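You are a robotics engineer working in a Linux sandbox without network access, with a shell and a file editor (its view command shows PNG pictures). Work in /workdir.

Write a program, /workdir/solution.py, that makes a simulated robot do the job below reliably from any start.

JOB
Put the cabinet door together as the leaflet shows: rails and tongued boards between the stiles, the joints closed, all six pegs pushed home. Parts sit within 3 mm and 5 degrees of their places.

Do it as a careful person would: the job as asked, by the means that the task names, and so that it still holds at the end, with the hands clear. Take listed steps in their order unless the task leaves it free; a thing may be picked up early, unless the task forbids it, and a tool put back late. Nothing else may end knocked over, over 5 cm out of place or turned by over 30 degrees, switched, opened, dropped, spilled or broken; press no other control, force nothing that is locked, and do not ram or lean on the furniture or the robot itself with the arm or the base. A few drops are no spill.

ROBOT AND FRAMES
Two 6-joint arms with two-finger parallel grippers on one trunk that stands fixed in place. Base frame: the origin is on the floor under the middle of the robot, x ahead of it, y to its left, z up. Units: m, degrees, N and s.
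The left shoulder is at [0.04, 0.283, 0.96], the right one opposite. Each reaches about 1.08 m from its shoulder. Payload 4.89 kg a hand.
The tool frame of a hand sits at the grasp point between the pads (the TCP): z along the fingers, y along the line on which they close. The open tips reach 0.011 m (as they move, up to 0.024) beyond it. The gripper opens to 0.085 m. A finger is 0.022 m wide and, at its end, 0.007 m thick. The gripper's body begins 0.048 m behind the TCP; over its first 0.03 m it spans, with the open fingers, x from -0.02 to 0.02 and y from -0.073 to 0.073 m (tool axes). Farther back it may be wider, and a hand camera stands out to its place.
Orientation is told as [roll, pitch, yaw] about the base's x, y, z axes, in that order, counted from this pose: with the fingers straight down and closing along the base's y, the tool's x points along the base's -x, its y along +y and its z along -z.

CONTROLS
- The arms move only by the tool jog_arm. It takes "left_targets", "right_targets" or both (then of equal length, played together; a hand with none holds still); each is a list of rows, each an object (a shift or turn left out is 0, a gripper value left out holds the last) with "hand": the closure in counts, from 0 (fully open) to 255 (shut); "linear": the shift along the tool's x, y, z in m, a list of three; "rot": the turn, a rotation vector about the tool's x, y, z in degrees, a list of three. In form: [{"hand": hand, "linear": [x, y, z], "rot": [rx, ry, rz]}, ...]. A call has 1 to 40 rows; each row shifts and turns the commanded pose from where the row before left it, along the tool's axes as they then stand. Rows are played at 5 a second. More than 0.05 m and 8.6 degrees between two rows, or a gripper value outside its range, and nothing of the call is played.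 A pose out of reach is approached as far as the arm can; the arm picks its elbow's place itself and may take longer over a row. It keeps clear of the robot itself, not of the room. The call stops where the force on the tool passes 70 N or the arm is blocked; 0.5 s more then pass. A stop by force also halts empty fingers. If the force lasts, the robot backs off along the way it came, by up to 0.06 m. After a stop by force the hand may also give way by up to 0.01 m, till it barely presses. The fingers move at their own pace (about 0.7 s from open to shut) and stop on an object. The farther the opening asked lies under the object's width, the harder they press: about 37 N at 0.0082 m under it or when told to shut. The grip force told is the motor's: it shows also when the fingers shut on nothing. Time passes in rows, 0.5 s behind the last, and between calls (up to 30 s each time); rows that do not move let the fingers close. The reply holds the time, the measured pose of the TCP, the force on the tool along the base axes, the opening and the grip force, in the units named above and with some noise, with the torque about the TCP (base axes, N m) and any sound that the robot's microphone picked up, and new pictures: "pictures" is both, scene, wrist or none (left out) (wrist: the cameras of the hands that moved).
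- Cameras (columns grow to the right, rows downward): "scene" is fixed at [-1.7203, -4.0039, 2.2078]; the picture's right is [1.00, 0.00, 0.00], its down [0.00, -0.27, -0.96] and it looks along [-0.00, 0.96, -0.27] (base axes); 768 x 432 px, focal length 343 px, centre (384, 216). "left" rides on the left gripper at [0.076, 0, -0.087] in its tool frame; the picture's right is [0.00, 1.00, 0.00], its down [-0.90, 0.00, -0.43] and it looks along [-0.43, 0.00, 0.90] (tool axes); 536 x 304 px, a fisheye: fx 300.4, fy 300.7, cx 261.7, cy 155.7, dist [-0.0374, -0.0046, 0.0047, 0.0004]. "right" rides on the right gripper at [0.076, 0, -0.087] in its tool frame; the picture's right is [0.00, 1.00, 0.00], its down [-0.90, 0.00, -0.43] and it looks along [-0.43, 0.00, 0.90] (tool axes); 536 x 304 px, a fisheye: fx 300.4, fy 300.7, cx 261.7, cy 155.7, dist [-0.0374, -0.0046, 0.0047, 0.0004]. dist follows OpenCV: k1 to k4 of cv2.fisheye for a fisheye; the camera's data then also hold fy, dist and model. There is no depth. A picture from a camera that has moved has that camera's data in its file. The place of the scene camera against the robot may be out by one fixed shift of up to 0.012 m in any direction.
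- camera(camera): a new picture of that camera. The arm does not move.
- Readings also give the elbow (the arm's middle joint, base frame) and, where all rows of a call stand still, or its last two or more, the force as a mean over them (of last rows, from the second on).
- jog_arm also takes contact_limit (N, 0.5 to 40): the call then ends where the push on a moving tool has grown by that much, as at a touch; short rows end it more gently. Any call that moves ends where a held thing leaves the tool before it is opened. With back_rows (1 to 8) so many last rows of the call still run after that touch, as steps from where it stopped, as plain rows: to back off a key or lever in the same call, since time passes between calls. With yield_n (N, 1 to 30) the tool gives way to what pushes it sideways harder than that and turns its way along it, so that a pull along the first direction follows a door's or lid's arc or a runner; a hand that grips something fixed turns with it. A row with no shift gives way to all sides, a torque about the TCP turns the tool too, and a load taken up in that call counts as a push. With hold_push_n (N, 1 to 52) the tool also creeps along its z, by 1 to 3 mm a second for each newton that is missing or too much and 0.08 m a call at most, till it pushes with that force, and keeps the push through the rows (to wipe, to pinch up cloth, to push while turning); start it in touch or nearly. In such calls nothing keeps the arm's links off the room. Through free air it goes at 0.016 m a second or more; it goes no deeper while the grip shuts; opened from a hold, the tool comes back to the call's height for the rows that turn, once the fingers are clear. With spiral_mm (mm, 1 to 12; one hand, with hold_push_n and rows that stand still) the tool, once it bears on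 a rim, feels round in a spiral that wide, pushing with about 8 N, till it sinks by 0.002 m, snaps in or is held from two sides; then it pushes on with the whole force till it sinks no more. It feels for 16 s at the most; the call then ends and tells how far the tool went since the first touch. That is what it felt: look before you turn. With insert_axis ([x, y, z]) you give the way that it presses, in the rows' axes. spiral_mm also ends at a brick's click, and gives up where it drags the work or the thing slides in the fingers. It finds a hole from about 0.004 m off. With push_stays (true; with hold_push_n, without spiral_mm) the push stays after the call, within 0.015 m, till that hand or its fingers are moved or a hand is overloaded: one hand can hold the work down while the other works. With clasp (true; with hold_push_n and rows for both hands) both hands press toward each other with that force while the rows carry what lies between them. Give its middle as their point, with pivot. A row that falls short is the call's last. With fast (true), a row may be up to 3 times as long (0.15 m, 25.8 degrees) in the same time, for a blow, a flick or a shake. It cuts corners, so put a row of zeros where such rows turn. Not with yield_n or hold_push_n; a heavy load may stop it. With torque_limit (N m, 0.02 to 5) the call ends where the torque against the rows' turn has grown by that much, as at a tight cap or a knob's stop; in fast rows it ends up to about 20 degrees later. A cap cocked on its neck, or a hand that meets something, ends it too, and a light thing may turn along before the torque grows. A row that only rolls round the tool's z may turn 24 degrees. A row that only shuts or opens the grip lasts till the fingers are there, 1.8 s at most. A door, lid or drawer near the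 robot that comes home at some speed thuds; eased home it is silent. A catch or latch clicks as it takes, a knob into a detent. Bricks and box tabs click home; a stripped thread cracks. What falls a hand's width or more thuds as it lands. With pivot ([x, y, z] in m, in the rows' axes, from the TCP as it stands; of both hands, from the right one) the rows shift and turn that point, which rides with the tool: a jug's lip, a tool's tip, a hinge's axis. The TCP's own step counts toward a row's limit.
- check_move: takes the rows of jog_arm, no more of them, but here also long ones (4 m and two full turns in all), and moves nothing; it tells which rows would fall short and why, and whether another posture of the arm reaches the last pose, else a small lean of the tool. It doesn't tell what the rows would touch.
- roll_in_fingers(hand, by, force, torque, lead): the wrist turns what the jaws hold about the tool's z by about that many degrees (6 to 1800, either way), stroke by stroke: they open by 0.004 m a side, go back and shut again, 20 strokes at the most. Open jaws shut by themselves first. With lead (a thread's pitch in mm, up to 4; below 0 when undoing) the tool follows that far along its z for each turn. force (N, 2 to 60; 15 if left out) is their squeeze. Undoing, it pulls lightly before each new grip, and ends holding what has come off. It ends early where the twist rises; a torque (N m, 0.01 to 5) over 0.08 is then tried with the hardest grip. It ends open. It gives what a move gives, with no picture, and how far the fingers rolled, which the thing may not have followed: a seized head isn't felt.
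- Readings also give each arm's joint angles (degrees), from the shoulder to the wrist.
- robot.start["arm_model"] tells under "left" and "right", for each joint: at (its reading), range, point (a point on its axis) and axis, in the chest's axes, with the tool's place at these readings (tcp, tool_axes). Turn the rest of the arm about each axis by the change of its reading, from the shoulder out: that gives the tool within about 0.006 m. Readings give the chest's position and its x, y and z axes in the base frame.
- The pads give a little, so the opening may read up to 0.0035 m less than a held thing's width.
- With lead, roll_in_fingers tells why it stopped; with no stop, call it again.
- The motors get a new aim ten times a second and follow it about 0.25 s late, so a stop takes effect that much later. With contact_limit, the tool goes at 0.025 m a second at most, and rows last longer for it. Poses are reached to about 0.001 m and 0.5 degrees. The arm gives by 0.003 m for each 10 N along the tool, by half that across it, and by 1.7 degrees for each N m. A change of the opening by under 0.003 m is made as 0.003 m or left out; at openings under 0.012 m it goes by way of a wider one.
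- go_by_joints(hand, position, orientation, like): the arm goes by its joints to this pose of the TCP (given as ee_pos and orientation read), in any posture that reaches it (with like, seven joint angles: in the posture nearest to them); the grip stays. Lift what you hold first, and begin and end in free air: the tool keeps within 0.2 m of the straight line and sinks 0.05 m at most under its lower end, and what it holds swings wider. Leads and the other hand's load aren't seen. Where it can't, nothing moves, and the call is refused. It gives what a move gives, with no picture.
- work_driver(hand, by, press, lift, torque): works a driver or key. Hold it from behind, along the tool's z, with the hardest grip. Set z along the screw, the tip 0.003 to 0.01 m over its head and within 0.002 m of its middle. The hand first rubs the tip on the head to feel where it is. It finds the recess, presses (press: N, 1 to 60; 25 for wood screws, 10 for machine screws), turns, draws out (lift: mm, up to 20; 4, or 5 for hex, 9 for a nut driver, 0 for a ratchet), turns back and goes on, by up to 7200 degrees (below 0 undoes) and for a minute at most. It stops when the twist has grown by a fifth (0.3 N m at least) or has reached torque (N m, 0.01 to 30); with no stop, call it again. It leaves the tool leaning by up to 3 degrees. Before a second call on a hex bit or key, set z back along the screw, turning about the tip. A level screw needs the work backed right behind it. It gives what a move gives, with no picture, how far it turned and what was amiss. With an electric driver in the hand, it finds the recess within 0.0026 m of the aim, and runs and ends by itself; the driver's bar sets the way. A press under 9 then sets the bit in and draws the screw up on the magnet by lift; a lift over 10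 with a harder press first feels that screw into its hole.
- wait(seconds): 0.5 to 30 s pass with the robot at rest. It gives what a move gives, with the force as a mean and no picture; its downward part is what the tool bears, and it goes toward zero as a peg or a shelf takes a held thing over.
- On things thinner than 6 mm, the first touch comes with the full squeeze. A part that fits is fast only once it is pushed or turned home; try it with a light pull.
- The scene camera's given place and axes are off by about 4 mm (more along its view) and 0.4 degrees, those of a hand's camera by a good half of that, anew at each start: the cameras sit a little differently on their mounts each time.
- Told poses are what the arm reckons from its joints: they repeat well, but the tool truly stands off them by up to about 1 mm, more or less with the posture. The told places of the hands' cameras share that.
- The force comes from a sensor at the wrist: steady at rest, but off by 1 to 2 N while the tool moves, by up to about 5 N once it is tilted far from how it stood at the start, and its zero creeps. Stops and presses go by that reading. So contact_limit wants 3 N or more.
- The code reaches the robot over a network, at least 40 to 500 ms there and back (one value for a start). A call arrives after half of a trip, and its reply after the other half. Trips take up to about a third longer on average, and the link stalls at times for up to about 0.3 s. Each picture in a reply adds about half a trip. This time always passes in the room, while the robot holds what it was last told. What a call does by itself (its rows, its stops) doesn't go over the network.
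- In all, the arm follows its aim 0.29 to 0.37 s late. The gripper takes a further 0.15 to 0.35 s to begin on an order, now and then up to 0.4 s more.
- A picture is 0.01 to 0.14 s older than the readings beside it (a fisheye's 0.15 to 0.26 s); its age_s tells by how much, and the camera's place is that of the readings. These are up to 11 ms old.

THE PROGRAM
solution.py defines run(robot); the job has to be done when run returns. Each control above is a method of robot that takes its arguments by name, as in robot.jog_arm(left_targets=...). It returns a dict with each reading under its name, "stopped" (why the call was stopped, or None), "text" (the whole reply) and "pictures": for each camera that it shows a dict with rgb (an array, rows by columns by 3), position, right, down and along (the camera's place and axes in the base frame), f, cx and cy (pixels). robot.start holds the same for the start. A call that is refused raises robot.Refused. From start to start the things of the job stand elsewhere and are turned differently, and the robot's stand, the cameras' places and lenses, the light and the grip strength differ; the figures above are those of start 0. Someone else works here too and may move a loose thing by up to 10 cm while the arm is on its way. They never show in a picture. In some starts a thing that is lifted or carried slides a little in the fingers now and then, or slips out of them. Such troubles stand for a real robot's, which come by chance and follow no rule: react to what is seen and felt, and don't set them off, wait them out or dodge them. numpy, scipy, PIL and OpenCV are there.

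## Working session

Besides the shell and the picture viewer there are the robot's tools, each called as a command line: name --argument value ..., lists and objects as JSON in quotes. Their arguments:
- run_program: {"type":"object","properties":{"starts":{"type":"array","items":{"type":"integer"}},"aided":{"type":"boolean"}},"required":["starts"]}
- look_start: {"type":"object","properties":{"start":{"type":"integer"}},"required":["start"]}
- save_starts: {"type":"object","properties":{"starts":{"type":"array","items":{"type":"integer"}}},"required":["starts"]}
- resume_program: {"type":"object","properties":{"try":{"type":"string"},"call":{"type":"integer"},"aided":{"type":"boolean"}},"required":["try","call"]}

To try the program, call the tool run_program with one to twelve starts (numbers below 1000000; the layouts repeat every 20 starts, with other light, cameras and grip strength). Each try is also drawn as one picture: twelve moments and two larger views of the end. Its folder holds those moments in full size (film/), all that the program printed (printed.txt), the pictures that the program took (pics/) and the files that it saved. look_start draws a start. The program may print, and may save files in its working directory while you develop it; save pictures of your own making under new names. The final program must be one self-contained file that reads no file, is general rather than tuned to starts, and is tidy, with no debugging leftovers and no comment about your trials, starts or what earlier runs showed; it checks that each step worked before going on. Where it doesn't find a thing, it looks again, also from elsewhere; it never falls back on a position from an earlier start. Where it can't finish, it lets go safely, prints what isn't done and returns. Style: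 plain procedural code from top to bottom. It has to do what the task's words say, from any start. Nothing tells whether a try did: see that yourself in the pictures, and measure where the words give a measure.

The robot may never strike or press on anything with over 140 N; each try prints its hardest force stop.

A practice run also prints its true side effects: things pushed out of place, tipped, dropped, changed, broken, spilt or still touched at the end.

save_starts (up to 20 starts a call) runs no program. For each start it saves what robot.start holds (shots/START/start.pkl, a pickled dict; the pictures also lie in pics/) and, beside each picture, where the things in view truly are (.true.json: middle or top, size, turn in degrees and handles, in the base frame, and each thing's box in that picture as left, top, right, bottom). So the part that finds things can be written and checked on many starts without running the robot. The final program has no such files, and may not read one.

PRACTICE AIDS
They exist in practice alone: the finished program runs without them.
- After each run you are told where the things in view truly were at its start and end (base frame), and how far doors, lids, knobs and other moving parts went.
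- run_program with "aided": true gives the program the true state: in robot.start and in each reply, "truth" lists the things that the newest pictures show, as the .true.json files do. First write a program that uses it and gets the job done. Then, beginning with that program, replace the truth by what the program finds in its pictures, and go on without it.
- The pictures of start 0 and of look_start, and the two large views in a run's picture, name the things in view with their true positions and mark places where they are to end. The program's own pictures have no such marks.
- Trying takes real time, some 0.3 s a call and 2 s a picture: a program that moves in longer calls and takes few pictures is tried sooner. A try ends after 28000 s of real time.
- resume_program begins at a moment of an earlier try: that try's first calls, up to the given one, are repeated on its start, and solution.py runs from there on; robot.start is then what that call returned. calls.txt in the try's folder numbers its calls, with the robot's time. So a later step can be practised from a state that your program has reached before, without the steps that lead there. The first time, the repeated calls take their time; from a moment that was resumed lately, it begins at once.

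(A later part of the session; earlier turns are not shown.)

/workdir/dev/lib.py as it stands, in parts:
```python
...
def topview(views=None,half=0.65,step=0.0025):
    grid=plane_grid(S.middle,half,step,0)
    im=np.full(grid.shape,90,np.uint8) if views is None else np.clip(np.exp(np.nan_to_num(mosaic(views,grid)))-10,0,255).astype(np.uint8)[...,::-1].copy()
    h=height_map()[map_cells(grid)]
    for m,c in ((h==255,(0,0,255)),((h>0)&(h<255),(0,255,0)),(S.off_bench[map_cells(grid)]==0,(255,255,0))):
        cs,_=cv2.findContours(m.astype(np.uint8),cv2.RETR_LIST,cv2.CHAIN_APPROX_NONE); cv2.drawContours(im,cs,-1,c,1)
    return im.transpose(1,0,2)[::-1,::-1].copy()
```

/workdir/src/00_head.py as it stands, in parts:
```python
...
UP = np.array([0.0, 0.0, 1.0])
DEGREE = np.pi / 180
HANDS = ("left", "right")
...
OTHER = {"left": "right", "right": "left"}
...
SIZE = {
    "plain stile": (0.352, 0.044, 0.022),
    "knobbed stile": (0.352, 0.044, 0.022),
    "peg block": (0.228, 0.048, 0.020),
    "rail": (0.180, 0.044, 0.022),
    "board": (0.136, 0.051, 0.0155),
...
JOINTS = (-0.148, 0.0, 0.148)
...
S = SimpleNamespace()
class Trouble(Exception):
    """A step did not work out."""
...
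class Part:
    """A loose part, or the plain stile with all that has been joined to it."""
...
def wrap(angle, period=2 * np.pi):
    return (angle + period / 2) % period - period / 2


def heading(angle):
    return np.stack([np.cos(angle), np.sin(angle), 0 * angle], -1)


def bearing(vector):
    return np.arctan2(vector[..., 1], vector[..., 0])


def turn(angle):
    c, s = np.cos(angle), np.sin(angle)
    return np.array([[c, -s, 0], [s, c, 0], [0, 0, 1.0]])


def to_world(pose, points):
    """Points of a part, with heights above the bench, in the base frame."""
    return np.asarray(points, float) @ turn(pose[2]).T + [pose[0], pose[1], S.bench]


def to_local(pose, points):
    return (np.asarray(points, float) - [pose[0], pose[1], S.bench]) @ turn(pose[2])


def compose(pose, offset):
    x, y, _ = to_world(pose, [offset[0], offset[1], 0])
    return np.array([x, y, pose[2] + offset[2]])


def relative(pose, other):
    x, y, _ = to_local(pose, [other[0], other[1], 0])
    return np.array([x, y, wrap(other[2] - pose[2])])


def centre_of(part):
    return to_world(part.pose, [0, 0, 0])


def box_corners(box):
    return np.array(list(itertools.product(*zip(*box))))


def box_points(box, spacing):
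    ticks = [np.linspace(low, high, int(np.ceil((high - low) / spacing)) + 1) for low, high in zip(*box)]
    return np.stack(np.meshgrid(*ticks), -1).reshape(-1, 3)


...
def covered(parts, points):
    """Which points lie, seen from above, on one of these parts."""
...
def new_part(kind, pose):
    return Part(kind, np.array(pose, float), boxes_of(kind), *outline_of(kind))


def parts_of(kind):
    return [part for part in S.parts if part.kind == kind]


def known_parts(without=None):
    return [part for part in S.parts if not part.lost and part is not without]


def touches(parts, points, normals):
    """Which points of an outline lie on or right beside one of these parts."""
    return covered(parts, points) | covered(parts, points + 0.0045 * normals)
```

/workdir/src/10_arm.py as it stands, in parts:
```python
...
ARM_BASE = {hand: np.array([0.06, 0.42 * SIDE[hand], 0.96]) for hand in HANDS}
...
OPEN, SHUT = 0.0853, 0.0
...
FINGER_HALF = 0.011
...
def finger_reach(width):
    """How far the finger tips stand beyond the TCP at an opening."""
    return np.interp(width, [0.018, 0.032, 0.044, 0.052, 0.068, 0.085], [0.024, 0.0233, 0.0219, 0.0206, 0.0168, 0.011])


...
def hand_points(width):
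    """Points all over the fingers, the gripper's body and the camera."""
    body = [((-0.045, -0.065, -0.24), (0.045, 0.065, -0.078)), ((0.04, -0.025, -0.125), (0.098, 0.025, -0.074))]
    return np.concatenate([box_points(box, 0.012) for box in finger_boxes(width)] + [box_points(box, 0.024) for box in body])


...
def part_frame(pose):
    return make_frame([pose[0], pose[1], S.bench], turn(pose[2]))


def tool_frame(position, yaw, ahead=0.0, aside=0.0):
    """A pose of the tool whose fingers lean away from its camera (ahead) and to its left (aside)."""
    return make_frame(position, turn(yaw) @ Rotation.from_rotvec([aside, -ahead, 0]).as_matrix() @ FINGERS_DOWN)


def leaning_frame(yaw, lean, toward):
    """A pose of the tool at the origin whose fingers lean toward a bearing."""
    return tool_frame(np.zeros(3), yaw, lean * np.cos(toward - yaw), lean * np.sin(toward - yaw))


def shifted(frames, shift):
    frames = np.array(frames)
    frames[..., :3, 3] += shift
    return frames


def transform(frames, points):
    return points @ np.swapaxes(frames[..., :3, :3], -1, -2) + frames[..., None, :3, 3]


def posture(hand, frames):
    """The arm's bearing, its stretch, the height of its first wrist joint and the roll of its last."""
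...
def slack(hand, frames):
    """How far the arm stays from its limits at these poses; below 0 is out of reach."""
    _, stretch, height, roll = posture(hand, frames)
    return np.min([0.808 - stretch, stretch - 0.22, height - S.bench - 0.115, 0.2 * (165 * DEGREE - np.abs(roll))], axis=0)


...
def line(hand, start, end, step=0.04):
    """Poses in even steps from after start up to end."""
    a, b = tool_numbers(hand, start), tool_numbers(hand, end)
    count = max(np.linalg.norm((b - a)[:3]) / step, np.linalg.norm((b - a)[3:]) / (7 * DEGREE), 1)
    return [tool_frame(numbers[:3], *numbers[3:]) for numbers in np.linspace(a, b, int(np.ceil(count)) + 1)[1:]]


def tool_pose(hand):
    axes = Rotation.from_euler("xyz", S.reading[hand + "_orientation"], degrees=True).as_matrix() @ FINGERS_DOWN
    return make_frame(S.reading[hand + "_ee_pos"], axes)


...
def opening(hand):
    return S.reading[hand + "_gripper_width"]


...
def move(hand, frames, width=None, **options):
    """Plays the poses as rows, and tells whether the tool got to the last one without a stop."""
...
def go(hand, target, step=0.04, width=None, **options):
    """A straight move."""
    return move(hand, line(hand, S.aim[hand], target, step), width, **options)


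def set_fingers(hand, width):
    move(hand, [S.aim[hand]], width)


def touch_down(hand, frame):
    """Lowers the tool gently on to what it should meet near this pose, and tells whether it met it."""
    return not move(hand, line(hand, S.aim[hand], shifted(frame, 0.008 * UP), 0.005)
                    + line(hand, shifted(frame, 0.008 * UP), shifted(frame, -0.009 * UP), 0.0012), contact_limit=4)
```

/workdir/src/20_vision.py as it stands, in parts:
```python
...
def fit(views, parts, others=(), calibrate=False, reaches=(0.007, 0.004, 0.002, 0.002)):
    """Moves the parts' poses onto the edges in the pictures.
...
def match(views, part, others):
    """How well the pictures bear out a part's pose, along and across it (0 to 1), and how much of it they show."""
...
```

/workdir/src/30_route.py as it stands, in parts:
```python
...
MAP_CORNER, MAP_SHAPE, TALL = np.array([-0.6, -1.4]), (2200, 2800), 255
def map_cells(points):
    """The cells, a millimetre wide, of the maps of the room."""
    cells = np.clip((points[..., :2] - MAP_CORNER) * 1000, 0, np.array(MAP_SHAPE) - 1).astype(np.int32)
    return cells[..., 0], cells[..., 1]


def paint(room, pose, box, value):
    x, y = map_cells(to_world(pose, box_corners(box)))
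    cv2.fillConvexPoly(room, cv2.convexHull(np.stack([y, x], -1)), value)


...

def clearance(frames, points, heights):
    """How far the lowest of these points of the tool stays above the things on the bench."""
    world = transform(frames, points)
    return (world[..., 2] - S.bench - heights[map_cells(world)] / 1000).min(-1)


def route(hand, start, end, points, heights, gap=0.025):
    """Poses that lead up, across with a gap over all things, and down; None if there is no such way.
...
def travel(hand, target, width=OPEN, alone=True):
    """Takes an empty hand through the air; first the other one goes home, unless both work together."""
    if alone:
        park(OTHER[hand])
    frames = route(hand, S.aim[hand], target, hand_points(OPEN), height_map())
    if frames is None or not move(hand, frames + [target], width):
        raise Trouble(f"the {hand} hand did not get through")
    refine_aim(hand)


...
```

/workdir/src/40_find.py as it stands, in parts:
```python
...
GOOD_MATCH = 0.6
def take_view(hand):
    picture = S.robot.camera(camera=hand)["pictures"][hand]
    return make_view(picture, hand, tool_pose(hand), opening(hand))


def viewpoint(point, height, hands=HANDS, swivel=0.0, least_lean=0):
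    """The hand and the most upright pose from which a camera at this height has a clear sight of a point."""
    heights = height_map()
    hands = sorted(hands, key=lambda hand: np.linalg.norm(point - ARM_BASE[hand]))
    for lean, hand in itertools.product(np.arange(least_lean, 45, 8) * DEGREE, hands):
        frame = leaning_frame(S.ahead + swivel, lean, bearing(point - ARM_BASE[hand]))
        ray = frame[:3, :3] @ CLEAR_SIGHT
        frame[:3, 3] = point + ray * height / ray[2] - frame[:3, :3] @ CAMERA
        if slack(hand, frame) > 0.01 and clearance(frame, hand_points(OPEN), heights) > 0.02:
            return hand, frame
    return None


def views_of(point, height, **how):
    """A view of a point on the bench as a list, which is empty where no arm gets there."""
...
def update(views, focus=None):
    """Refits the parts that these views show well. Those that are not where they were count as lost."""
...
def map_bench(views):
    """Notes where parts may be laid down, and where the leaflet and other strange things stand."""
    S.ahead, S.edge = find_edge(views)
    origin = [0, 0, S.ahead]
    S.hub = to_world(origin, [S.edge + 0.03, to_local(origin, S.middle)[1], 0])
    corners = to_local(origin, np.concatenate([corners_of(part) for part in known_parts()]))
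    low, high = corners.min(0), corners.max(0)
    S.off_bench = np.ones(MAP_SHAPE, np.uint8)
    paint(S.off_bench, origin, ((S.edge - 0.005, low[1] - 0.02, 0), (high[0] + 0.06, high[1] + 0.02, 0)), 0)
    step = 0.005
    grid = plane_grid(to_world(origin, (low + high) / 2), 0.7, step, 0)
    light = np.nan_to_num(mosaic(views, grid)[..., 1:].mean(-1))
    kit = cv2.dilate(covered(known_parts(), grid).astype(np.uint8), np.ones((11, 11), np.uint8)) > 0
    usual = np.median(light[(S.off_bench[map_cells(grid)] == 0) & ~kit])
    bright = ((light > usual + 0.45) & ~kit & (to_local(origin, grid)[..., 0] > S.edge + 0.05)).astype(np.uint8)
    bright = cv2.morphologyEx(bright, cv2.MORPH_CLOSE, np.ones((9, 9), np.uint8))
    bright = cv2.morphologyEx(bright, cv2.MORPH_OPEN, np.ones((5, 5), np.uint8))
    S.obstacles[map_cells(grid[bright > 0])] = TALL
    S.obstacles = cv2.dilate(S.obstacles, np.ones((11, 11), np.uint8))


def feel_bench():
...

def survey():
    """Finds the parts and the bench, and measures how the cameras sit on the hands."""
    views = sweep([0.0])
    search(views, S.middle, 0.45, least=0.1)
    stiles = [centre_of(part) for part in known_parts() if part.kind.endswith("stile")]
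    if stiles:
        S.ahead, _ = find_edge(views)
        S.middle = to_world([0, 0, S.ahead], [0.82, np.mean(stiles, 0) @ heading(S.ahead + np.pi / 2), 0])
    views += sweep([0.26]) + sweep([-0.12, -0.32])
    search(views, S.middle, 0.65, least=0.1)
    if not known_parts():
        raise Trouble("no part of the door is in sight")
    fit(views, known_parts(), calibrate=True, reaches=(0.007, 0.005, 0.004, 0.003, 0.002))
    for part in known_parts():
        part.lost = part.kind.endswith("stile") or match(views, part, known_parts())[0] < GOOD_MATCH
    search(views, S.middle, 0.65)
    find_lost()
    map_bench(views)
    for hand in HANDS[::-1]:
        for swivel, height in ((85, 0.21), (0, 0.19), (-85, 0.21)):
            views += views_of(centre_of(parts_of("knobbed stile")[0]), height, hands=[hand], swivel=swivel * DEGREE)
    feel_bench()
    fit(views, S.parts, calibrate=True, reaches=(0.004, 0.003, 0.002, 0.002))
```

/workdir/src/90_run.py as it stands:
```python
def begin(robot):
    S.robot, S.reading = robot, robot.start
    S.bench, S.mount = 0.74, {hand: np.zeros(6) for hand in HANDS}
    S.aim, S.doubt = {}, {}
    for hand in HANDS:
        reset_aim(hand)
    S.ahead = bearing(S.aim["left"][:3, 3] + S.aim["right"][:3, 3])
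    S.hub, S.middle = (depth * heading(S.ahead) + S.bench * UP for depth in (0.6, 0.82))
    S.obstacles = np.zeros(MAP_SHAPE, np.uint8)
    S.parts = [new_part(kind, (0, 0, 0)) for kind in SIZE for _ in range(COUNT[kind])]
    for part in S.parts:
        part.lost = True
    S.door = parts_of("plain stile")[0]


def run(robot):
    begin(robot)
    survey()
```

View /workdir/dev/m.png

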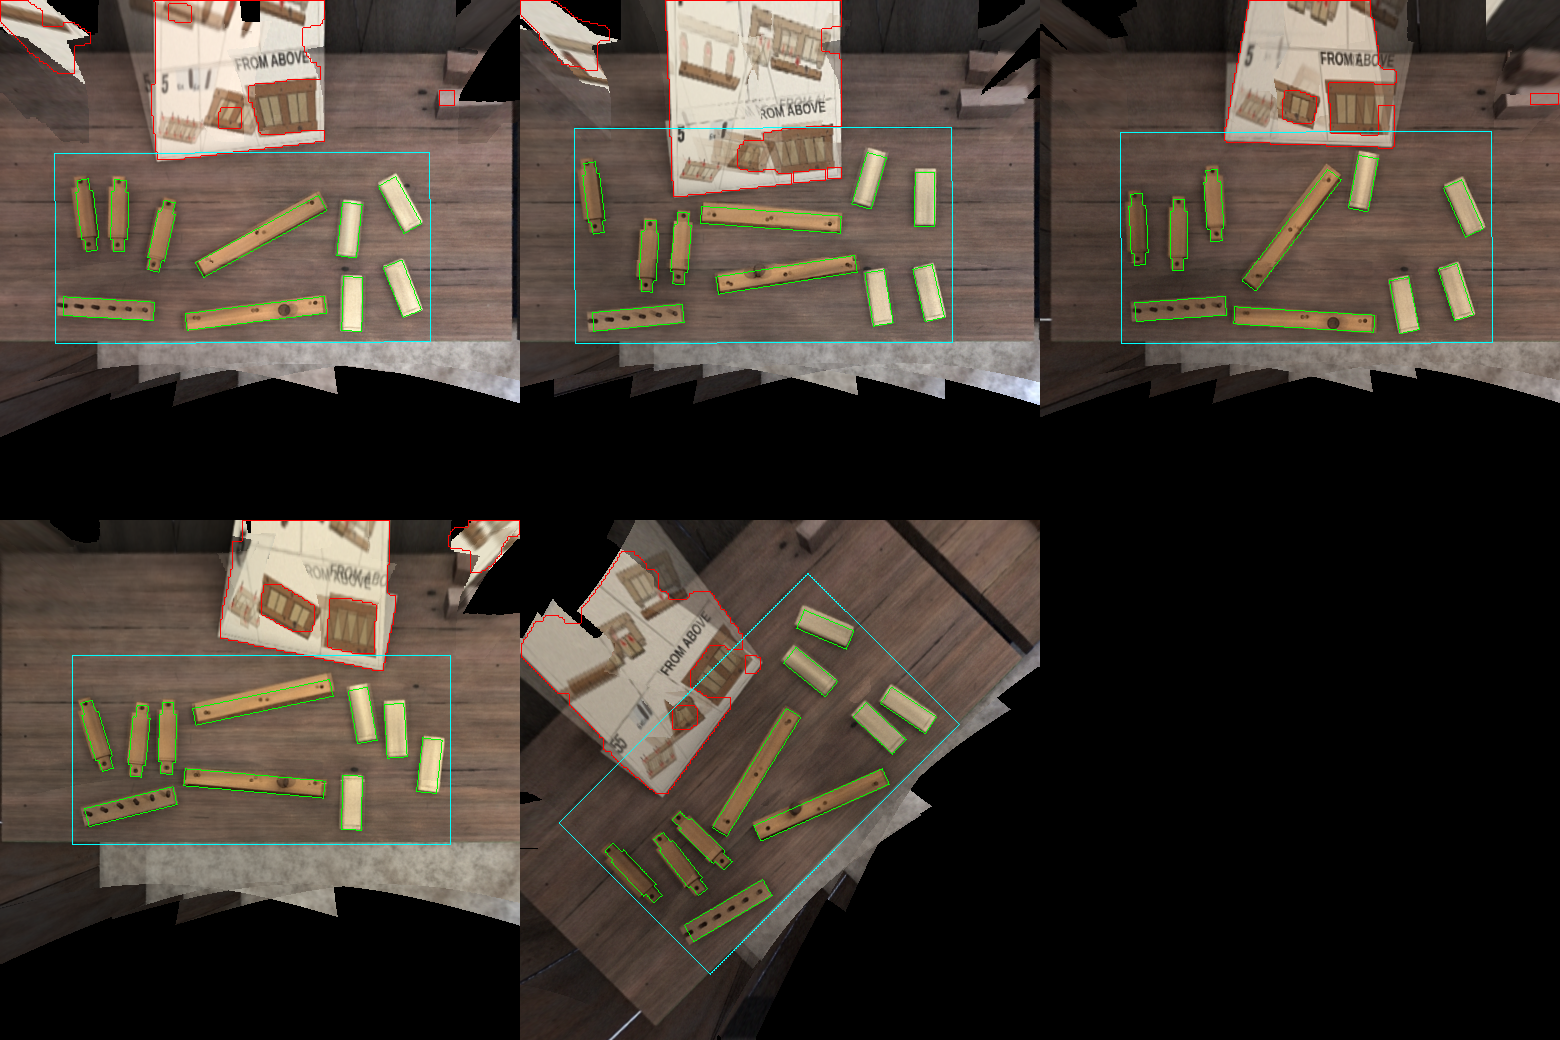

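```bash
cd /workdir && python3 - <<'E'
p='/workdir/src/30_route.py'
s=open(p).read()
a=s.index('def paint'); b=s.index('def clearance')
s=s[:a]+'''def paint(room, points, value):
    x, y = map_cells(points)
    cv2.fillConvexPoly(room, cv2.convexHull(np.stack([y, x], -1)), value)


def grown(box, along, across):
    return tuple(np.add(corner, [sign * along, sign * across, 0]) for corner, sign in zip(box, (-1, 1)))


def height_map(parts):
    """How high (mm) these parts, and the things that don't belong to the job, stand on the bench."""
    heights = S.obstacles.copy()
    boxes = [(box, part.pose) for part in parts for box in part.boxes]
    for box, pose in sorted(boxes, key=lambda entry: entry[0][1][2]):
        paint(heights, to_world(pose, box_corners(grown(box, 0.001, 0.001))), round(box[1][2] * 1000))
    return heights


'''+s[b:]
s=s.replace("hand_points(OPEN), height_map())","hand_points(OPEN), height_map(S.parts))")
open(p,'w').write(s)
p='/workdir/src/40_find.py'
s=open(p).read()
s=s.replace("heights = height_map()","heights = height_map(S.parts)")
s=s.replace("paint(S.off_bench, origin, ((S.edge - 0.005, low[1] - 0.02, 0), (high[0] + 0.06, high[1] + 0.02, 0)), 0)","paint(S.off_bench, to_world(origin, box_corners(((S.edge - 0.005, low[1] - 0.02, 0), (high[0] + 0.04, high[1] + 0.02, 0)))), 0)")
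s=s.replace('''    bright = cv2.morphologyEx(bright, cv2.MORPH_CLOSE, np.ones((9, 9), np.uint8))
    bright = cv2.morphologyEx(bright, cv2.MORPH_OPEN, np.ones((5, 5), np.uint8))
    S.obstacles[map_cells(grid[bright > 0])] = TALL
    S.obstacles = cv2.dilate(S.obstacles, np.ones((11, 11), np.uint8))
''','''    bright = cv2.morphologyEx(bright, cv2.MORPH_CLOSE, np.ones((9, 9), np.uint8))
    count, labels = cv2.connectedComponents(cv2.morphologyEx(bright, cv2.MORPH_OPEN, np.ones((5, 5), np.uint8)))
    for label in range(1, count):
        paint(S.obstacles, grid[labels == label], TALL)
    S.obstacles = cv2.dilate(S.obstacles, np.ones((11, 11), np.uint8))
''')
s=s.replace('''def survey():''','''def look_here(hand, part):
    """Refits a part, and what else is in sight, from where the hand stands."""
    view = take_view(hand)
    update([view], part)
    if part.lost:
        raise Trouble(f"the {part.kind} is not where it was")
    return view


def survey():''')
open(p,'w').write(s)
p='/workdir/src/00_head.py'
s=open(p).read()
s=s.replace('''def known_parts(without=None):''','''def parts_but(*others):
    return [part for part in S.parts if part not in others]


def known_parts(without=None):''')
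open(p,'w').write(s)
E
cat > src/50_handle.py <<'E'
# ---------------------------------------------------------------- moving loose parts

HOVER, TIP_GAP = 0.075, 0.0035
CARRY_GRIPS = {"rail": (0, -0.02, 0.02, -0.04, 0.04), "board": (0, -0.02, 0.02, -0.04, 0.04),
               "plain stile": (0, -0.018, 0.018, -0.035, 0.035), "knobbed stile": (0.005, -0.015, 0.025, -0.03)}


def footprint(kind, along=0.0, across=0.0):
    length, width, _ = SIZE[kind]
    return grown(((-length / 2, -width / 2, 0), (length / 2, width / 2, 0)), along, across)


def elbow_room(kind, pose):
    """Points all over the place that a part and the fingers at it take up."""
    return to_world(pose, box_points(footprint(kind, 0.03, 0.035), 0.008))


def reaches(hand, frames):
    """Whether the hand gets to these poses, and to the places above them from which it comes."""
    return (slack(hand, frames) > 0) & (slack(hand, shifted(frames, HOVER * UP)) > 0)


@functools.lru_cache
def grasps_of(kind, offsets):
    """Poses of the tool, in a part's frame, that take it across its width, and how awkward each is."""
    frames, costs, width = [], [], SIZE[kind][1]
    for offset, lean, yaw in itertools.product(offsets, np.array([0, 8, -8, 16, -16, 24, -24, 32, -32]) * DEGREE, (0, np.pi)):
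        frame = tool_frame(np.zeros(3), yaw, lean)
        tip_height = TIP_GAP + FINGER_HALF * abs(np.sin(lean))
        frame[:3, 3] = [offset, 0, 0.013] + frame[:3, 2] * ((0.013 - tip_height) / np.cos(lean) - finger_reach(width))
        frames.append(frame)
        costs.append(abs(offset - offsets[0]) / 0.025 + abs(lean) / (10 * DEGREE))
    alone, frames = new_part(kind, (0, 0, 0)), np.array(frames)
    free = clearance(part_frame(alone.pose) @ frames, hand_points(width + 0.014), height_map([alone])) > 0.002
    return frames[free], np.array(costs)[free]


def openings_at(hand, kind, pose, grasps, heights, wanted=True):
    """For each grasp, the opening with which the hand gets at a part in this pose, or 0."""
    frames = part_frame(pose) @ grasps
    fits, widths = reaches(hand, frames) & wanted, np.zeros(len(frames))
    for width in SIZE[kind][1] + np.array([0.009, 0.015, 0.024]):
        fits[fits] = clearance(frames[fits], hand_points(width), heights) > 0.002
        widths[fits] = width
    return widths


def best_grasp(part, start, goals, heights, hands=HANDS, offsets=None, known=None):
    """The handiest grasp that serves both at the start and at one of the goals, or None.

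    known holds the openings at poses that have been tried before.
    """
    grasps, costs = grasps_of(part.kind, offsets or CARRY_GRIPS[part.kind])
    best, known = None, {} if known is None else known
    for hand, goal in itertools.product(hands, goals):
        for pose in (start, goal):
            if (hand, *pose) not in known:
                known[hand, *pose] = openings_at(hand, part.kind, pose, grasps, heights)
            if not known[hand, *pose].any():
                break
        else:
            total = costs.copy()
            for pose in (start, goal):
                frames, widths = part_frame(pose) @ grasps, known[hand, *pose]
                total += np.where(widths > 0, 50 * (SIZE[part.kind][1] + 0.024 - widths), np.inf)
                total += 0.3 * np.abs(posture(hand, frames)[3]) - 30 * np.minimum(slack(hand, frames), 0.03)
            i = total.argmin()
            if total[i] < (best.cost if best else np.inf):
                best = SimpleNamespace(hand=hand, grasp=grasps[i], goal=np.array(goal), cost=total[i], action=carry,
                                       widths=(known[hand, *start][i], known[hand, *goal][i]))
    return best


def best_drag(part, goal, heights):
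    """A way to draw a part along the bench with a finger tip on its top, or None."""
    shift = np.array([*(goal[:2] - part.pose[:2]), 0])
    steps = np.linspace(0, 1, int(np.linalg.norm(shift) / 0.015) + 2)[:, None] * shift
    swept = to_world(part.pose, box_points(footprint(part.kind), 0.012)) + steps[1:, None]
    if abs(wrap(goal[2] - part.pose[2])) > 1e-6 or heights[map_cells(swept)].any():
        return None
    top, own = to_world(part.pose, [0, 0, SIZE[part.kind][2]]), height_map([part])
    for lean, hand, swivel in itertools.product(np.array([0, 15, 25, 35, 42, 48]) * DEGREE, HANDS, (0, np.pi / 2, -np.pi / 2)):
        toward = bearing(top - ARM_BASE[hand])
        frame = leaning_frame(toward + swivel, lean, toward)
        points = transform(frame, hand_points(SHUT))
        frame[:3, 3] = top - points[points[:, 2] < points[:, 2].min() + 0.001].mean(0)
        frames = shifted(np.repeat([frame], len(steps), 0), steps)
        if (reaches(hand, frames).all() and clearance(frame, hand_points(SHUT), own) > -0.002
                and clearance(frames, hand_points(SHUT), heights).min() > 0.004):
            return SimpleNamespace(hand=hand, frame=shifted(frame, -top), goal=np.array(goal), action=drag)
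    return None


def hover_over(part, hand, frame, alone=True):
    """Brings the hand over the pose at which it is to meet a part, and checks that the part still lies there."""
    before = part.pose
    travel(hand, shifted(frame, HOVER * UP), alone=alone)
    view = look_here(hand, part)
    moved = relative(before, part.pose)
    if np.hypot(*moved[:2]) > 0.008 or abs(moved[2]) > 4 * DEGREE:
        raise Trouble(f"the {part.kind} has moved")
    return view


def close_in(hand, frame, width):
    """Lowers the fingers to a pose beside a part; backs off if they land on something."""
    set_fingers(hand, width)
    if not go(hand, frame, 0.005, contact_limit=7):
        go(hand, shifted(frame, HOVER * UP))
        raise Trouble("the fingers landed on something")


def let_go(hand, width):
    set_fingers(hand, width)
    S.held[hand] = None
    go(hand, shifted(S.aim[hand], HOVER * UP), 0.02)


def grip(part, plan, alone=True):
    """Takes hold of a part where it lies. Gives the tool's pose in the part's frame, as the camera sees it."""
    hand, width = plan.hand, SIZE[part.kind][1]
    hover_over(part, hand, part_frame(part.pose) @ plan.grasp, alone)
    close_in(hand, part_frame(part.pose) @ plan.grasp, plan.widths[0])
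    set_fingers(hand, SHUT)
    if not -0.004 < opening(hand) - width < 0.002:
        let_go(hand, plan.widths[0])
        raise Trouble(f"the fingers missed the {part.kind}")
    S.held[hand] = part
    view, before = take_view(hand), part.pose
    fit([view], [part], known_parts(part), reaches=(0.003, 0.002))
    if match([view], part, known_parts())[0] < GOOD_MATCH / 2:
        part.pose = before
    pose = tool_pose(hand)
    pose[2, 3] = S.aim[hand][2, 3]
    return np.linalg.inv(part_frame(part.pose)) @ pose


def carry(part, plan):
    """Lifts a part and lays it down at the plan's goal."""
    hand, width = plan.hand, SIZE[part.kind][1]
    grasp = grip(part, plan)
    target = part_frame(plan.goal) @ grasp
    load = np.concatenate([box_points(grown(box, 0.005, 0.005), 0.011) for box in part.boxes])
    points = np.concatenate([hand_points(width), transform(np.linalg.inv(grasp), load)])
    frames = route(hand, S.aim[hand], shifted(target, 0.025 * UP), points, height_map(parts_but(part)))
    if frames is None:
        let_go(hand, plan.widths[0])
        raise Trouble(f"no way to carry the {part.kind}")
    if not move(hand, frames) or opening(hand) < width - 0.004:
        part.pose, part.lost = pose_in_hand(hand, grasp), True
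        raise Trouble(f"the {part.kind} slipped on the way")
    go(hand, target, 0.003, contact_limit=9)
    part.pose = plan.goal
    if S.aim[hand][2, 3] - target[2, 3] > 0.008:
        raise Trouble(f"the {part.kind} landed on something")
    let_go(hand, plan.widths[1])
    set_fingers(hand, OPEN)
    look_here(hand, part)


def pose_in_hand(hand, grasp):
    frame = tool_pose(hand) @ np.linalg.inv(grasp)
    return np.array([*frame[:2, 3], bearing(frame[:3, 0])])


def drag(part, plan):
    """Draws a part along the bench with a finger tip on its top."""
    hand, lift = plan.hand, SIZE[part.kind][2] * UP
    hover_over(part, hand, shifted(plan.frame, centre_of(part) + lift))
    set_fingers(hand, SHUT)
    if not touch_down(hand, shifted(plan.frame, centre_of(part) + lift)):
        part.lost = True
        raise Trouble(f"the finger missed the {part.kind}")
    pressed = shifted(S.aim[hand], -0.002 * UP)
    drawn = shifted(pressed, [*(plan.goal[:2] - part.pose[:2]), 0])
    move(hand, [pressed] + line(hand, pressed, drawn, 0.008))
    part.pose = plan.goal
    go(hand, shifted(S.aim[hand], HOVER * UP), 0.02)
    set_fingers(hand, OPEN)
    look_here(hand, part)


def spots_for(part, barred, goal_yaw):
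    """Poses at which a part would lie on the bench, with a margin to the barred cells of the map."""
    depths, sides = np.meshgrid(np.arange(-0.3, 0.3, 0.01), np.arange(-0.6, 0.6, 0.025))
    grid = S.middle + np.stack([depths, sides, 0 * sides], -1).reshape(-1, 3) @ turn(S.ahead).T
    barred = (barred > 0) | (S.off_bench > 0)
    grid, outline, spots = grid[~barred[map_cells(grid)]], box_points(footprint(part.kind, 0.012, 0.016), 0.02), []
    for yaw in (part.pose[2], *(goal_yaw + np.arange(12) * np.pi / 6)):
        free = ~barred[map_cells(grid[:, None] + outline @ turn(yaw).T)].any(1)
        spots += [(x, y, yaw) for x, y, _ in grid[free]]
    return np.reshape(spots, (-1, 3))


def remoteness(spots):
    """How far these spots lie beyond the easy reach of the nearer arm."""
    distance = np.min([np.linalg.norm(spots[..., :2] - ARM_BASE[hand][:2], axis=-1) for hand in HANDS], axis=0)
    return np.maximum(distance - 0.86, 0)


def staging_move(part, goals, heights, known):
    """A move to a spot from which the part can be carried to a goal, or else to one within easier reach."""
    spots = spots_for(part, heights, goals[0][2])
    away = np.linalg.norm(spots[:, :2] - part.pose[:2], axis=1)
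    costs = away + 0.5 * np.linalg.norm(spots[:, :2] - goals[0][:2], axis=1) + 3 * remoteness(spots)
    if not best_grasp(part, part.pose, [part.pose], heights, known=known):
        costs[spots[:, 2] != part.pose[2]] = np.inf
    spots = [spots[i] for i in np.argsort(costs)[:1500] if costs[i] < np.inf and away[i] > 0.015]
    for direct, spot in itertools.product((True, False), spots):
        if best_grasp(part, spot, goals if direct else [spot], heights, known=known):
            plan = best_grasp(part, part.pose, [spot], heights, known=known) or best_drag(part, spot, heights)
            if plan:
                return plan
    return None


def set_aside(part, places):
    """Moves a loose part off these places, if possible right out of the door's way."""
    kept = S.obstacles.copy()
    for points in places:
        paint(kept, points, TALL)
    heights, goal_yaw = height_map(parts_but(part)), S.site[2] + (np.pi if part.kind.endswith("stile") else np.pi / 2)
    spots, known = spots_for(part, np.maximum(kept, heights), goal_yaw), {}
    in_the_way = [covered([S.yard], to_world(spot, box_points(footprint(part.kind), 0.06))).mean() for spot in spots]
    costs = (np.linalg.norm(spots[:, :2] - part.pose[:2], axis=1) + 2 * remoteness(spots)
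             + 0.3 * np.sign(in_the_way) + 0.03 * np.abs(wrap(spots[:, 2] - goal_yaw)))
    for spot in spots[np.argsort(costs)[:1500]]:
        plan = best_grasp(part, part.pose, [spot], heights, known=known) or best_drag(part, spot, heights)
        if plan:
            return plan.action(part, plan)
    raise Trouble(f"no room to set the {part.kind} aside")


def bring(part, goals):
    """Lays a part down at one of these poses, which all take up the same place, after clearing that place."""
    place = elbow_room(part.kind, goals[0])
    for other in parts_but(part, S.door, *parts_of("peg block")):
        if covered([other], place).any():
            set_aside(other, [place])
    for _ in range(4):
        heights, known = height_map(parts_but(part)), {}
        plan = best_grasp(part, part.pose, goals, heights, known=known)
        if plan:
            return carry(part, plan)
        plan = staging_move(part, goals, heights, known)
        if not plan:
            break
        plan.action(part, plan)
    raise Trouble(f"no way to bring the {part.kind} to its place")


E
cat > src/60_fit.py <<'E'
# ---------------------------------------------------------------- joining the parts

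# Where the parts belong, in the frame of the plain stile.
SEATS = {
    "rail": [(x, 0.082, np.pi / 2) for x in JOINTS],
    "board": [(x, 0.082, np.pi / 2) for x in (0.100, 0.048, -0.100, -0.048)],
    "knobbed stile": [(0, 0.164, np.pi)],
}
# How far out from its seat a part is laid down, how far out the fingers let go of it, and where they hold it.
FEEDS = {
    "rail": SimpleNamespace(start=0.040, end=0.0, grips=(0.04, -0.04, 0.025, -0.025)),
    "board": SimpleNamespace(start=0.144, end=0.070, grips=(0.04, -0.04)),
    "knobbed stile": SimpleNamespace(start=0.040, end=0.022, grips=(-0.036, 0.036, -0.05)),
}
PUSH_WIDTH = 0.032


def choose_site():
    """Picks the plain stile's place along the bench's near edge: clear of the peg block and handy for both arms."""
    S.yard = Part("yard", np.zeros(3), [((-0.208, -0.05, 0), (0.208, 0.32, 0))], None, None)
    outlines = [(part, to_world(part.pose, part.points)) for part in S.parts if not part.kind.endswith("stile")]
    best = np.inf, None
    for side in np.arange(-0.25, 0.25, 0.005):
        S.yard.pose = compose([*S.hub[:2], S.ahead - np.pi / 2], (side, 0.005, 0))
        cost = max(np.linalg.norm(centre_of(S.yard) - ARM_BASE[hand]) for hand in HANDS)
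        cost += sum(1 if part.kind == "peg block" else 0.02 for part, points in outlines if covered([S.yard], points).any())
        best = min(best, (cost, tuple(S.yard.pose)))
    S.site = S.yard.pose = np.array(best[1])
    S.hub = to_world(S.site, [0, 0.06, 0])


def lay_stile():
    off = relative(S.site, S.door.pose)
    if np.hypot(*off[:2]) > 0.006 or abs(off[2]) > 2 * DEGREE:
        bring(S.door, [S.site])


def seat_poses(kind, seat, out):
    """The poses of a part that stands so far out from its seat; rails and boards fit either way round."""
    flips = (0,) if kind.endswith("stile") else (0, np.pi)
    return [compose(S.door.pose, np.add(seat, (0, out, flip))) for flip in flips]


def seat_error(part, seat):
    """How far a part stands from its seat: along the stile, out from it, and in its turn."""
    error = relative(S.door.pose, part.pose) - seat
    error[2] = wrap(error[2], 2 * np.pi if part.kind.endswith("stile") else np.pi)
    return error


def pressing_hand(x):
    """The hand that works on the far side of the door at this place along the stile."""
    return min(HANDS, key=lambda hand: np.linalg.norm(to_world(S.door.pose, [x, 0.2, 0]) - ARM_BASE[hand]))


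def finger_pose(x, face, lean, top=None):
    """The tool's pose at which its finger tips just touch the back of the plain stile,
    or, from the far side, a face of this height."""
    frame = tool_frame(np.zeros(3), np.pi / 2, lean)
    height = TIP_GAP + FINGER_HALF * np.sin(lean)
    if top is None:
        y = face - FINGER_HALF * np.cos(lean)
    else:
        y = face + FINGER_HALF / np.cos(lean) + (top - height) * np.tan(lean)
    frame[:3, 3] = [x, y, height] - frame[:3, 2] * finger_reach(PUSH_WIDTH)
    return part_frame(S.door.pose) @ frame


def back_up(hand, x):
    """Sets a hand behind the plain stile, leaning away from the other hand."""
    frames = [finger_pose(x, -0.022, lean * DEGREE) for lean in (27, 34)]
    frame = max(frames, key=lambda f: min(slack(hand, f), 0.02))
    if np.linalg.norm((S.aim[hand] - frame)[:3, 3]) > 0.006:
        behind = shifted(frame, to_world(S.door.pose, [0, -0.007, 0]) - centre_of(S.door))
        travel(hand, shifted(behind, HOVER * UP), PUSH_WIDTH, alone=False)
        close_in(hand, behind, PUSH_WIDTH)
    go(hand, frame, 0.004)


def stand_back(hand):
    inward = heading(S.door.pose[2] + np.pi / 2)
    clear = shifted(S.aim[hand], -0.008 * inward)
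    move(hand, [clear, clear] + line(hand, clear, shifted(clear, HOVER * UP), 0.025))


def inspect(part, seat):
    """Looks at a part and the door together, so that they are measured against each other."""
    point = to_world(S.door.pose, [seat[0], 0.05, 0])
    views = views_of(point, 0.24, hands=[pressing_hand(seat[0])])
    for body in (S.door, part):
        before = body.pose
        fit(views, [body], known_parts(body))
        if match(views, body, known_parts())[0] < GOOD_MATCH:
            body.pose, body.lost = before, True
    if S.door.lost or part.lost:
        raise Trouble(f"the {part.kind} or the door is not where it was")


def feed(part, seat):
    """Slides a part that lies in front of its seat straight toward it, as far as the fingers can follow."""
    way, hand = FEEDS[part.kind], pressing_hand(seat[0])
    goal = min(seat_poses(part.kind, seat, way.end), key=lambda pose: abs(wrap(pose[2] - part.pose[2])))
    outward = np.sign(np.sin(goal[2] - S.door.pose[2]))
    grips = way.grips if part.kind.endswith("stile") else tuple(g for g in way.grips if g * outward > 0)
    plan = best_grasp(part, part.pose, [goal], height_map(parts_but(part)), [hand], grips)
    if not plan:
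        raise Trouble(f"no grasp to slide the {part.kind} in")
    back_up(OTHER[hand], to_local(S.door.pose, (part_frame(goal) @ plan.grasp)[:3, 3])[0])
    door = S.door.pose
    grasp = grip(part, plan, alone=False)
    S.door.pose = door
    end = shifted(part_frame(goal) @ grasp, -0.0008 * UP)
    start = shifted(end, (seat_error(part, seat)[1] - way.end) * heading(door[2] + np.pi / 2))
    move(hand, line(hand, S.aim[hand], start, 0.003) + [start] + line(hand, start, end, 0.003), contact_limit=18)
    part.pose = pose_in_hand(hand, grasp)
    let_go(hand, plan.widths[1])


def press(x, face, travel_by, top, force):
    """Pushes a face toward the plain stile, against the other hand, until the push has grown to this force."""
    hand, inward = pressing_hand(x), -heading(S.door.pose[2] + np.pi / 2)
    frames = [finger_pose(x, face + 0.007, lean * DEGREE, top) for lean in (0, 8, 16, 24, 30)]
    start = max(frames, key=lambda f: min(slack(hand, f), slack(hand, shifted(f, HOVER * UP)), 0.01))
    back_up(OTHER[hand], x)
    travel(hand, shifted(start, HOVER * UP), PUSH_WIDTH, alone=False)
    close_in(hand, start, PUSH_WIDTH)
    near = shifted(start, (0.007 + max(travel_by - 0.012, 0)) * inward)
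    end = shifted(start, (0.007 + travel_by + 0.0005 * force) * inward)
    move(hand, line(hand, start, near, 0.004) + line(hand, near, end, 0.002), contact_limit=force)
    free = shifted(S.aim[hand], -(0.004 + 0.0004 * force) * inward)
    move(hand, line(hand, S.aim[hand], free, 0.006) + [free] + line(hand, free, shifted(free, HOVER * UP), 0.025))


def join(part, seat):
    """From now on the part counts as a piece of the door."""
    door = S.door
    part.pose = compose(door.pose, seat)
    points, normals = to_local(door.pose, to_world(part.pose, part.points)), part.normals @ turn(seat[2]).T
    own, new = (~touches([other], to_world(body.pose, body.points), body.normals @ turn(body.pose[2]).T)
                for body, other in ((door, part), (part, door)))
    if part.kind.endswith("stile"):
        new[-16 * len(JOINTS):] = True
    door.points = np.concatenate([door.points[own], points[new]])
    door.normals = np.concatenate([door.normals[own], normals[new]])
    for box in part.boxes:
        corners = to_local(door.pose, to_world(part.pose, box_corners(box)))
        door.boxes.append((corners.min(0), corners.max(0)))
    S.parts.remove(part)


E
python3 - <<'E'
p='/workdir/src/90_run.py'
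s=open(p).read()
s=s.replace("S.aim, S.doubt = {}, {}","S.aim, S.doubt, S.held = {}, {}, {hand: None for hand in HANDS}")
open(p,'w').write(s)
E
cat > dev/plan_test.py <<'E'
import sys; sys.path.insert(0,'dev')
import lib
from lib import *
def fake(name):
    def f(part,plan):
        extra=''
        if name=='carry':
            fr=part_frame(part.pose)@plan.grasp; tg=part_frame(plan.goal)@plan.grasp
            load=np.concatenate([box_points(grown(box,0.005,0.005),0.011) for box in part.boxes])
            pts=np.concatenate([hand_points(SIZE[part.kind][1]),transform(np.linalg.inv(plan.grasp),load)])
            r=route(plan.hand,fr,shifted(tg,0.025*UP),pts,height_map(parts_but(part)))
            extra=f"off {plan.grasp[0,3]:.3f} lean {np.degrees(np.arccos(-plan.grasp[2,2])):.0f} w {np.round(plan.widths,3)} route {len(r) if r else 'NONE!!!'}"
        else: extra=f"lean {np.degrees(np.arccos(-plan.frame[2,2])):.0f}"
        rel=lambda p:(lambda r:f"({r[0]:.2f},{r[1]:.2f},{np.degrees(r[2]):.0f})")(relative(S.site,p))
        if V or 'NONE' in extra or name=='drag': print('  ',name,plan.hand,part.kind,rel(part.pose),'->',rel(plan.goal),extra)
        N[0]+=1
        part.pose=np.array(plan.goal); ims.append(topview(half=0.55,step=0.005))
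    return f
lib.carry=fake('carry'); lib.drag=fake('drag')
V='-v' in sys.argv
for f in [a for a in sys.argv[1:] if a!='-v']:
    load(f); ims=[]; N=[0]; t=time.time()
    S.obstacles=cv2.morphologyEx(S.obstacles,cv2.MORPH_CLOSE,np.ones((151,151),np.uint8))
    try:
        choose_site(); print(f,S.site)
        lay_stile()
        for kind in SEATS:
            for seat in SEATS[kind]:
                part=min(parts_of(kind),key=lambda p:np.linalg.norm(centre_of(p)-S.hub))
                bring(part,seat_poses(kind,seat,FEEDS[kind].start))
                way,hand=FEEDS[kind],pressing_hand(seat[0])
                goal=min(seat_poses(kind,seat,way.end),key=lambda pose:abs(wrap(pose[2]-part.pose[2])))
                outward=np.sign(np.sin(goal[2]-S.door.pose[2]))
                grips=way.grips if kind.endswith("stile") else tuple(g for g in way.grips if g*outward>0)
                plan=best_grasp(part,part.pose,[goal],height_map(parts_but(part)),[hand],grips)
                if not plan: print('   NO FEED',kind,seat)
                join(part,seat)
    except Trouble as e: print('  TROUBLE',e)
    print('  moves',N[0],'time',round(time.time()-t,1))
E
python3 dev/plan_test.py -v runs/011_start{1,5,7,8,18}/state*
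```

```text
runs/011_start1/state_0036_survey.bin [ 0.6512  0.0009 -1.5668]
   carry left knobbed stile (0.03,0.03,7) -> (0.01,0.29,-150) off 0.012 lean 24 w [0.068 0.059] route 30Traceback (most recent call last):
  File "/workdir/dev/plan_test.py", line 26, in <module>
    lay_stile()
    ~~~~~~~~~^^
  File "all", line 1132, in lay_stile
  File "all", line 1085, in bring
  File "all", line 1076, in set_aside
  File "/workdir/dev/plan_test.py", line 17, in f
    part.pose=np.array(plan.goal); ims.append(topview(half=0.55,step=0.005))
                                              ~~~~~~~^^^^^^^^^^^^^^^^^^^^^^
  File "/workdir/dev/lib.py", line 25, in topview
    h=height_map()[map_cells(grid)]
      ~~~~~~~~~~^^
TypeError: height_map() missing 1 required positional argument: 'parts'
```

```bash
cd /workdir && sed -i 's/h=height_map()\[/h=height_map(S.parts)[/' dev/lib.py && sed -i 's/known\[hand, \*pose\]/known[(hand, *pose)]/g; s/known\[hand, \*start\]/known[(hand, *start)]/; s/known\[hand, \*goal\]/known[(hand, *goal)]/' src/50_handle.py && wc -l src/*.py && python3 dev/plan_test.py -v runs/011_start{1,5,7,8,18}/state*
```

```text
  197 src/00_head.py
  170 src/10_arm.py
  209 src/20_vision.py
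   79 src/30_route.py
  191 src/40_find.py
  251 src/50_handle.py
  150 src/60_fit.py
   18 src/90_run.py
 1265 total
runs/011_start1/state_0036_survey.bin [ 0.6512  0.0009 -1.5668]
   carry left knobbed stile (0.03,0.03,7) -> (0.01,0.29,-150) off 0.012 lean 24 w [0.068 0.059] route 30
   carry right plain stile (0.04,0.23,28) -> (0.00,0.00,0) off 0.000 lean 0 w [0.059 0.068] route 10
   carry left knobbed stile (0.01,0.29,-150) -> (0.09,0.21,-120) off 0.012 lean 24 w [0.068 0.068] route 9
   carry left rail (-0.20,0.23,-103) -> (-0.15,0.12,-90) off 0.000 lean 0 w [0.068 0.068] route 8
   carry right knobbed stile (0.09,0.21,-120) -> (0.11,0.22,120) off 0.005 lean 0 w [0.068 0.068] route 25
   carry left rail (-0.31,0.28,-91) -> (0.00,0.12,-90) off 0.000 lean 0 w [0.068 0.068] route 16
   carry right knobbed stile (0.11,0.22,120) -> (-0.11,0.22,-180) off -0.004 lean 32 w [0.068 0.068] route 15
   carry left rail (-0.39,0.28,97) -> (0.15,0.12,90) off -0.002 lean 8 w [0.068 0.068] route 23
   carry left knobbed stile (-0.11,0.22,-180) -> (-0.29,0.29,-150) off 0.005 lean 0 w [0.068 0.068] route 9
   carry right board (0.27,0.06,-92) -> (0.10,0.23,-90) off 0.000 lean 0 w [0.075 0.075] route 14
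   carry right board (0.27,0.24,-96) -> (0.05,0.23,-90) off 0.000 lean 0 w [0.075 0.075] route 13
   carry right board (0.40,0.09,111) -> (-0.10,0.23,90) off -0.006 lean 24 w [0.075 0.075] route 20
   carry right board (0.39,0.30,119) -> (-0.05,0.23,90) off -0.004 lean 16 w [0.075 0.075] route 18
   carry left knobbed stile (-0.29,0.29,-150) -> (0.00,0.20,-180) off -0.028 lean 8 w [0.068 0.068] route 12
   NO FEED knobbed stile (0, 0.164, 3.141592653589793)
  moves 14 time 0.9
runs/011_start5/state_0036_survey.bin [ 0.6504 -0.0547 -1.567 ]
   carry right plain stile (0.01,0.27,176) -> (0.00,0.00,0) off -0.004 lean 16 w [0.068 0.068] route 35
   carry right knobbed stile (0.05,0.13,-171) -> (0.10,0.16,-171) off 0.005 lean 0 w [0.068 0.068] route 6
   carry left rail (-0.22,0.20,-94) -> (-0.15,0.12,-90) off 0.000 lean 0 w [0.068 0.068] route 7
   carry right knobbed stile (0.10,0.16,-171) -> (0.25,0.20,-180) off 0.005 lean 0 w [0.068 0.068] route 8
   carry left rail (-0.30,0.18,-94) -> (0.00,0.12,-90) off 0.000 lean 0 w [0.068 0.068] route 15
   carry right knobbed stile (0.25,0.20,-180) -> (-0.12,0.22,-180) off -0.002 lean 24 w [0.068 0.068] route 14
   carry left rail (-0.43,0.32,97) -> (0.15,0.12,90) off -0.004 lean 16 w [0.068 0.068] route 28
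   carry left knobbed stile (-0.12,0.22,-180) -> (-0.30,0.25,-90) off 0.005 lean 0 w [0.068 0.068] route 32
   carry right board (0.28,0.07,99) -> (0.10,0.23,90) off 0.000 lean 0 w [0.075 0.075] route 13
   carry right board (0.25,0.37,-107) -> (0.05,0.23,-90) off 0.004 lean 16 w [0.066 0.075] route 23
   carry right board (0.40,0.08,103) -> (-0.10,0.23,90) off -0.002 lean 8 w [0.075 0.075] route 21
   carry right board (0.39,0.32,89) -> (-0.05,0.23,90) off -0.002 lean 8 w [0.075 0.075] route 18
   carry left knobbed stile (-0.30,0.25,-90) -> (-0.00,0.20,-180) off -0.026 lean 16 w [0.068 0.068] route 41
  moves 13 time 0.8
runs/011_start7/state_0035_survey.bin [ 0.65   -0.1214 -1.5682]
   carry right knobbed stile (-0.02,0.02,-4) -> (0.09,0.19,-150) off 0.005 lean 0 w [0.068 0.068] route 28
   carry right board (0.23,0.06,101) -> (0.27,0.06,90) off 0.000 lean 0 w [0.075 0.075] route 6
   carry right plain stile (-0.05,0.24,-128) -> (0.00,0.00,0) off 0.000 lean 0 w [0.068 0.068] route 26
   carry left rail (-0.24,0.31,94) -> (-0.15,0.12,90) off -0.004 lean 16 w [0.068 0.068] route 10
   carry right knobbed stile (0.09,0.19,-150) -> (0.19,0.21,-120) off 0.005 lean 0 w [0.068 0.068] route 9
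   carry left rail (-0.33,0.23,89) -> (0.00,0.12,90) off 0.000 lean 0 w [0.068 0.068] route 16
   carry right knobbed stile (0.19,0.21,-120) -> (-0.23,0.27,-90) off 0.014 lean 32 w [0.068 0.068] route 18
   carry left rail (-0.43,0.25,93) -> (0.15,0.12,90) off -0.009 lean 32 w [0.068 0.068] route 23
   carry right board (0.13,0.36,-101) -> (0.27,0.25,120) off -0.034 lean 24 w [0.075 0.075] route 24
   carry right board (0.27,0.06,90) -> (0.10,0.23,90) off 0.000 lean 0 w [0.075 0.075] route 13
   carry right board (0.27,0.25,120) -> (0.05,0.23,90) off 0.000 lean 0 w [0.075 0.075] route 13
   carry right board (0.36,0.09,108) -> (-0.10,0.23,90) off 0.000 lean 0 w [0.075 0.075] route 20
   carry right board (0.38,0.30,114) -> (-0.05,0.23,90) off 0.000 lean 0 w [0.075 0.075] route 18
   carry left knobbed stile (-0.23,0.27,-90) -> (-0.23,0.21,-150) off 0.007 lean 8 w [0.068 0.068] route 16
   carry left knobbed stile (-0.23,0.21,-150) -> (-0.00,0.20,-180) off -0.021 lean 32 w [0.068 0.068] route 12
  moves 15 time 1.1
runs/011_start8/state_0036_survey.bin [ 0.6974 -0.0207 -1.571 ]
   carry right board (0.23,0.06,-92) -> (0.27,0.06,120) off 0.000 lean 0 w [0.075 0.075] route 26
   drag right plain stile (0.00,0.32,-168) -> (0.02,0.23,-168) lean 35
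   carry left plain stile (0.02,0.23,-168) -> (0.00,0.00,0) off 0.009 lean 32 w [0.068 0.068] route 49
   carry right knobbed stile (-0.02,0.11,-5) -> (0.12,0.17,-180) off 0.005 lean 0 w [0.068 0.068] route 32
   carry left rail (-0.24,0.23,-91) -> (-0.15,0.12,-90) off 0.000 lean 0 w [0.059 0.068] route 11
   carry right knobbed stile (0.12,0.17,-180) -> (0.14,0.21,90) off 0.005 lean 0 w [0.068 0.068] route 20
   carry left rail (-0.31,0.22,-96) -> (0.00,0.12,-90) off 0.000 lean 0 w [0.068 0.068] route 15
   carry right knobbed stile (0.14,0.21,90) -> (-0.08,0.21,90) off -0.002 lean 24 w [0.068 0.068] route 13
   carry left rail (-0.41,0.23,108) -> (0.15,0.12,90) off -0.004 lean 16 w [0.068 0.068] route 22
   carry right board (0.27,0.06,120) -> (0.10,0.23,90) off -0.002 lean 8 w [0.075 0.075] route 13
   carry right board (0.25,0.28,100) -> (0.05,0.23,90) off -0.002 lean 8 w [0.075 0.075] route 12
   carry right knobbed stile (-0.08,0.21,90) -> (0.24,0.20,90) off -0.002 lean 24 w [0.068 0.068] route 16
   carry right board (0.34,0.24,93) -> (-0.10,0.23,90) off -0.009 lean 32 w [0.075 0.075] route 19
   carry right board (0.42,0.16,-96) -> (-0.05,0.23,-90) off 0.006 lean 24 w [0.075 0.075] route 19
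   carry right knobbed stile (0.24,0.20,90) -> (0.00,0.20,-180) off -0.032 lean 8 w [0.068 0.068] route 20
   NO FEED knobbed stile (0, 0.164, 3.141592653589793)
  moves 15 time 1.0
runs/011_start18/state_0034_survey.bin [ 0.5902  0.3298 -0.7842]
   carry left knobbed stile (0.02,0.06,159) -> (0.01,0.10,-180) off 0.005 lean 0 w [0.068 0.068] route 8
   carry left plain stile (-0.04,0.23,-167) -> (0.00,0.00,0) off 0.000 lean 0 w [0.068 0.068] route 36
   carry left knobbed stile (0.01,0.10,-180) -> (0.04,0.21,150) off 0.005 lean 0 w [0.068 0.068] route 9
   carry left rail (-0.26,0.21,91) -> (-0.15,0.12,90) off 0.000 lean 0 w [0.068 0.068] route 8
   carry left knobbed stile (0.04,0.21,150) -> (0.01,0.28,-180) off 0.005 lean 0 w [0.068 0.068] route 9
   carry left rail (-0.33,0.21,83) -> (-0.00,0.12,90) off 0.000 lean 0 w [0.068 0.068] route 16
   carry left rail (-0.43,0.28,88) -> (0.15,0.12,90) off 0.000 lean 0 w [0.068 0.068] route 24
   carry left knobbed stile (0.01,0.28,-180) -> (-0.31,0.28,90) off 0.005 lean 0 w [0.068 0.068] route 35
   carry left board (0.26,0.10,92) -> (0.10,0.23,90) off 0.000 lean 0 w [0.075 0.075] route 13
   carry left board (0.34,0.08,101) -> (0.05,0.23,90) off 0.000 lean 0 w [0.075 0.075] route 16
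   carry left board (0.23,0.32,96) -> (-0.10,0.23,90) off -0.002 lean 8 w [0.075 0.075] route 15
   drag left board (0.34,0.37,112) -> (0.19,0.27,112) lean 35
   carry left board (0.19,0.27,112) -> (-0.05,0.23,90) off 0.000 lean 0 w [0.075 0.075] route 14
   carry left knobbed stile (-0.31,0.28,90) -> (0.00,0.20,-180) off -0.030 lean 0 w [0.068 0.068] route 35
  moves 14 time 0.9
```

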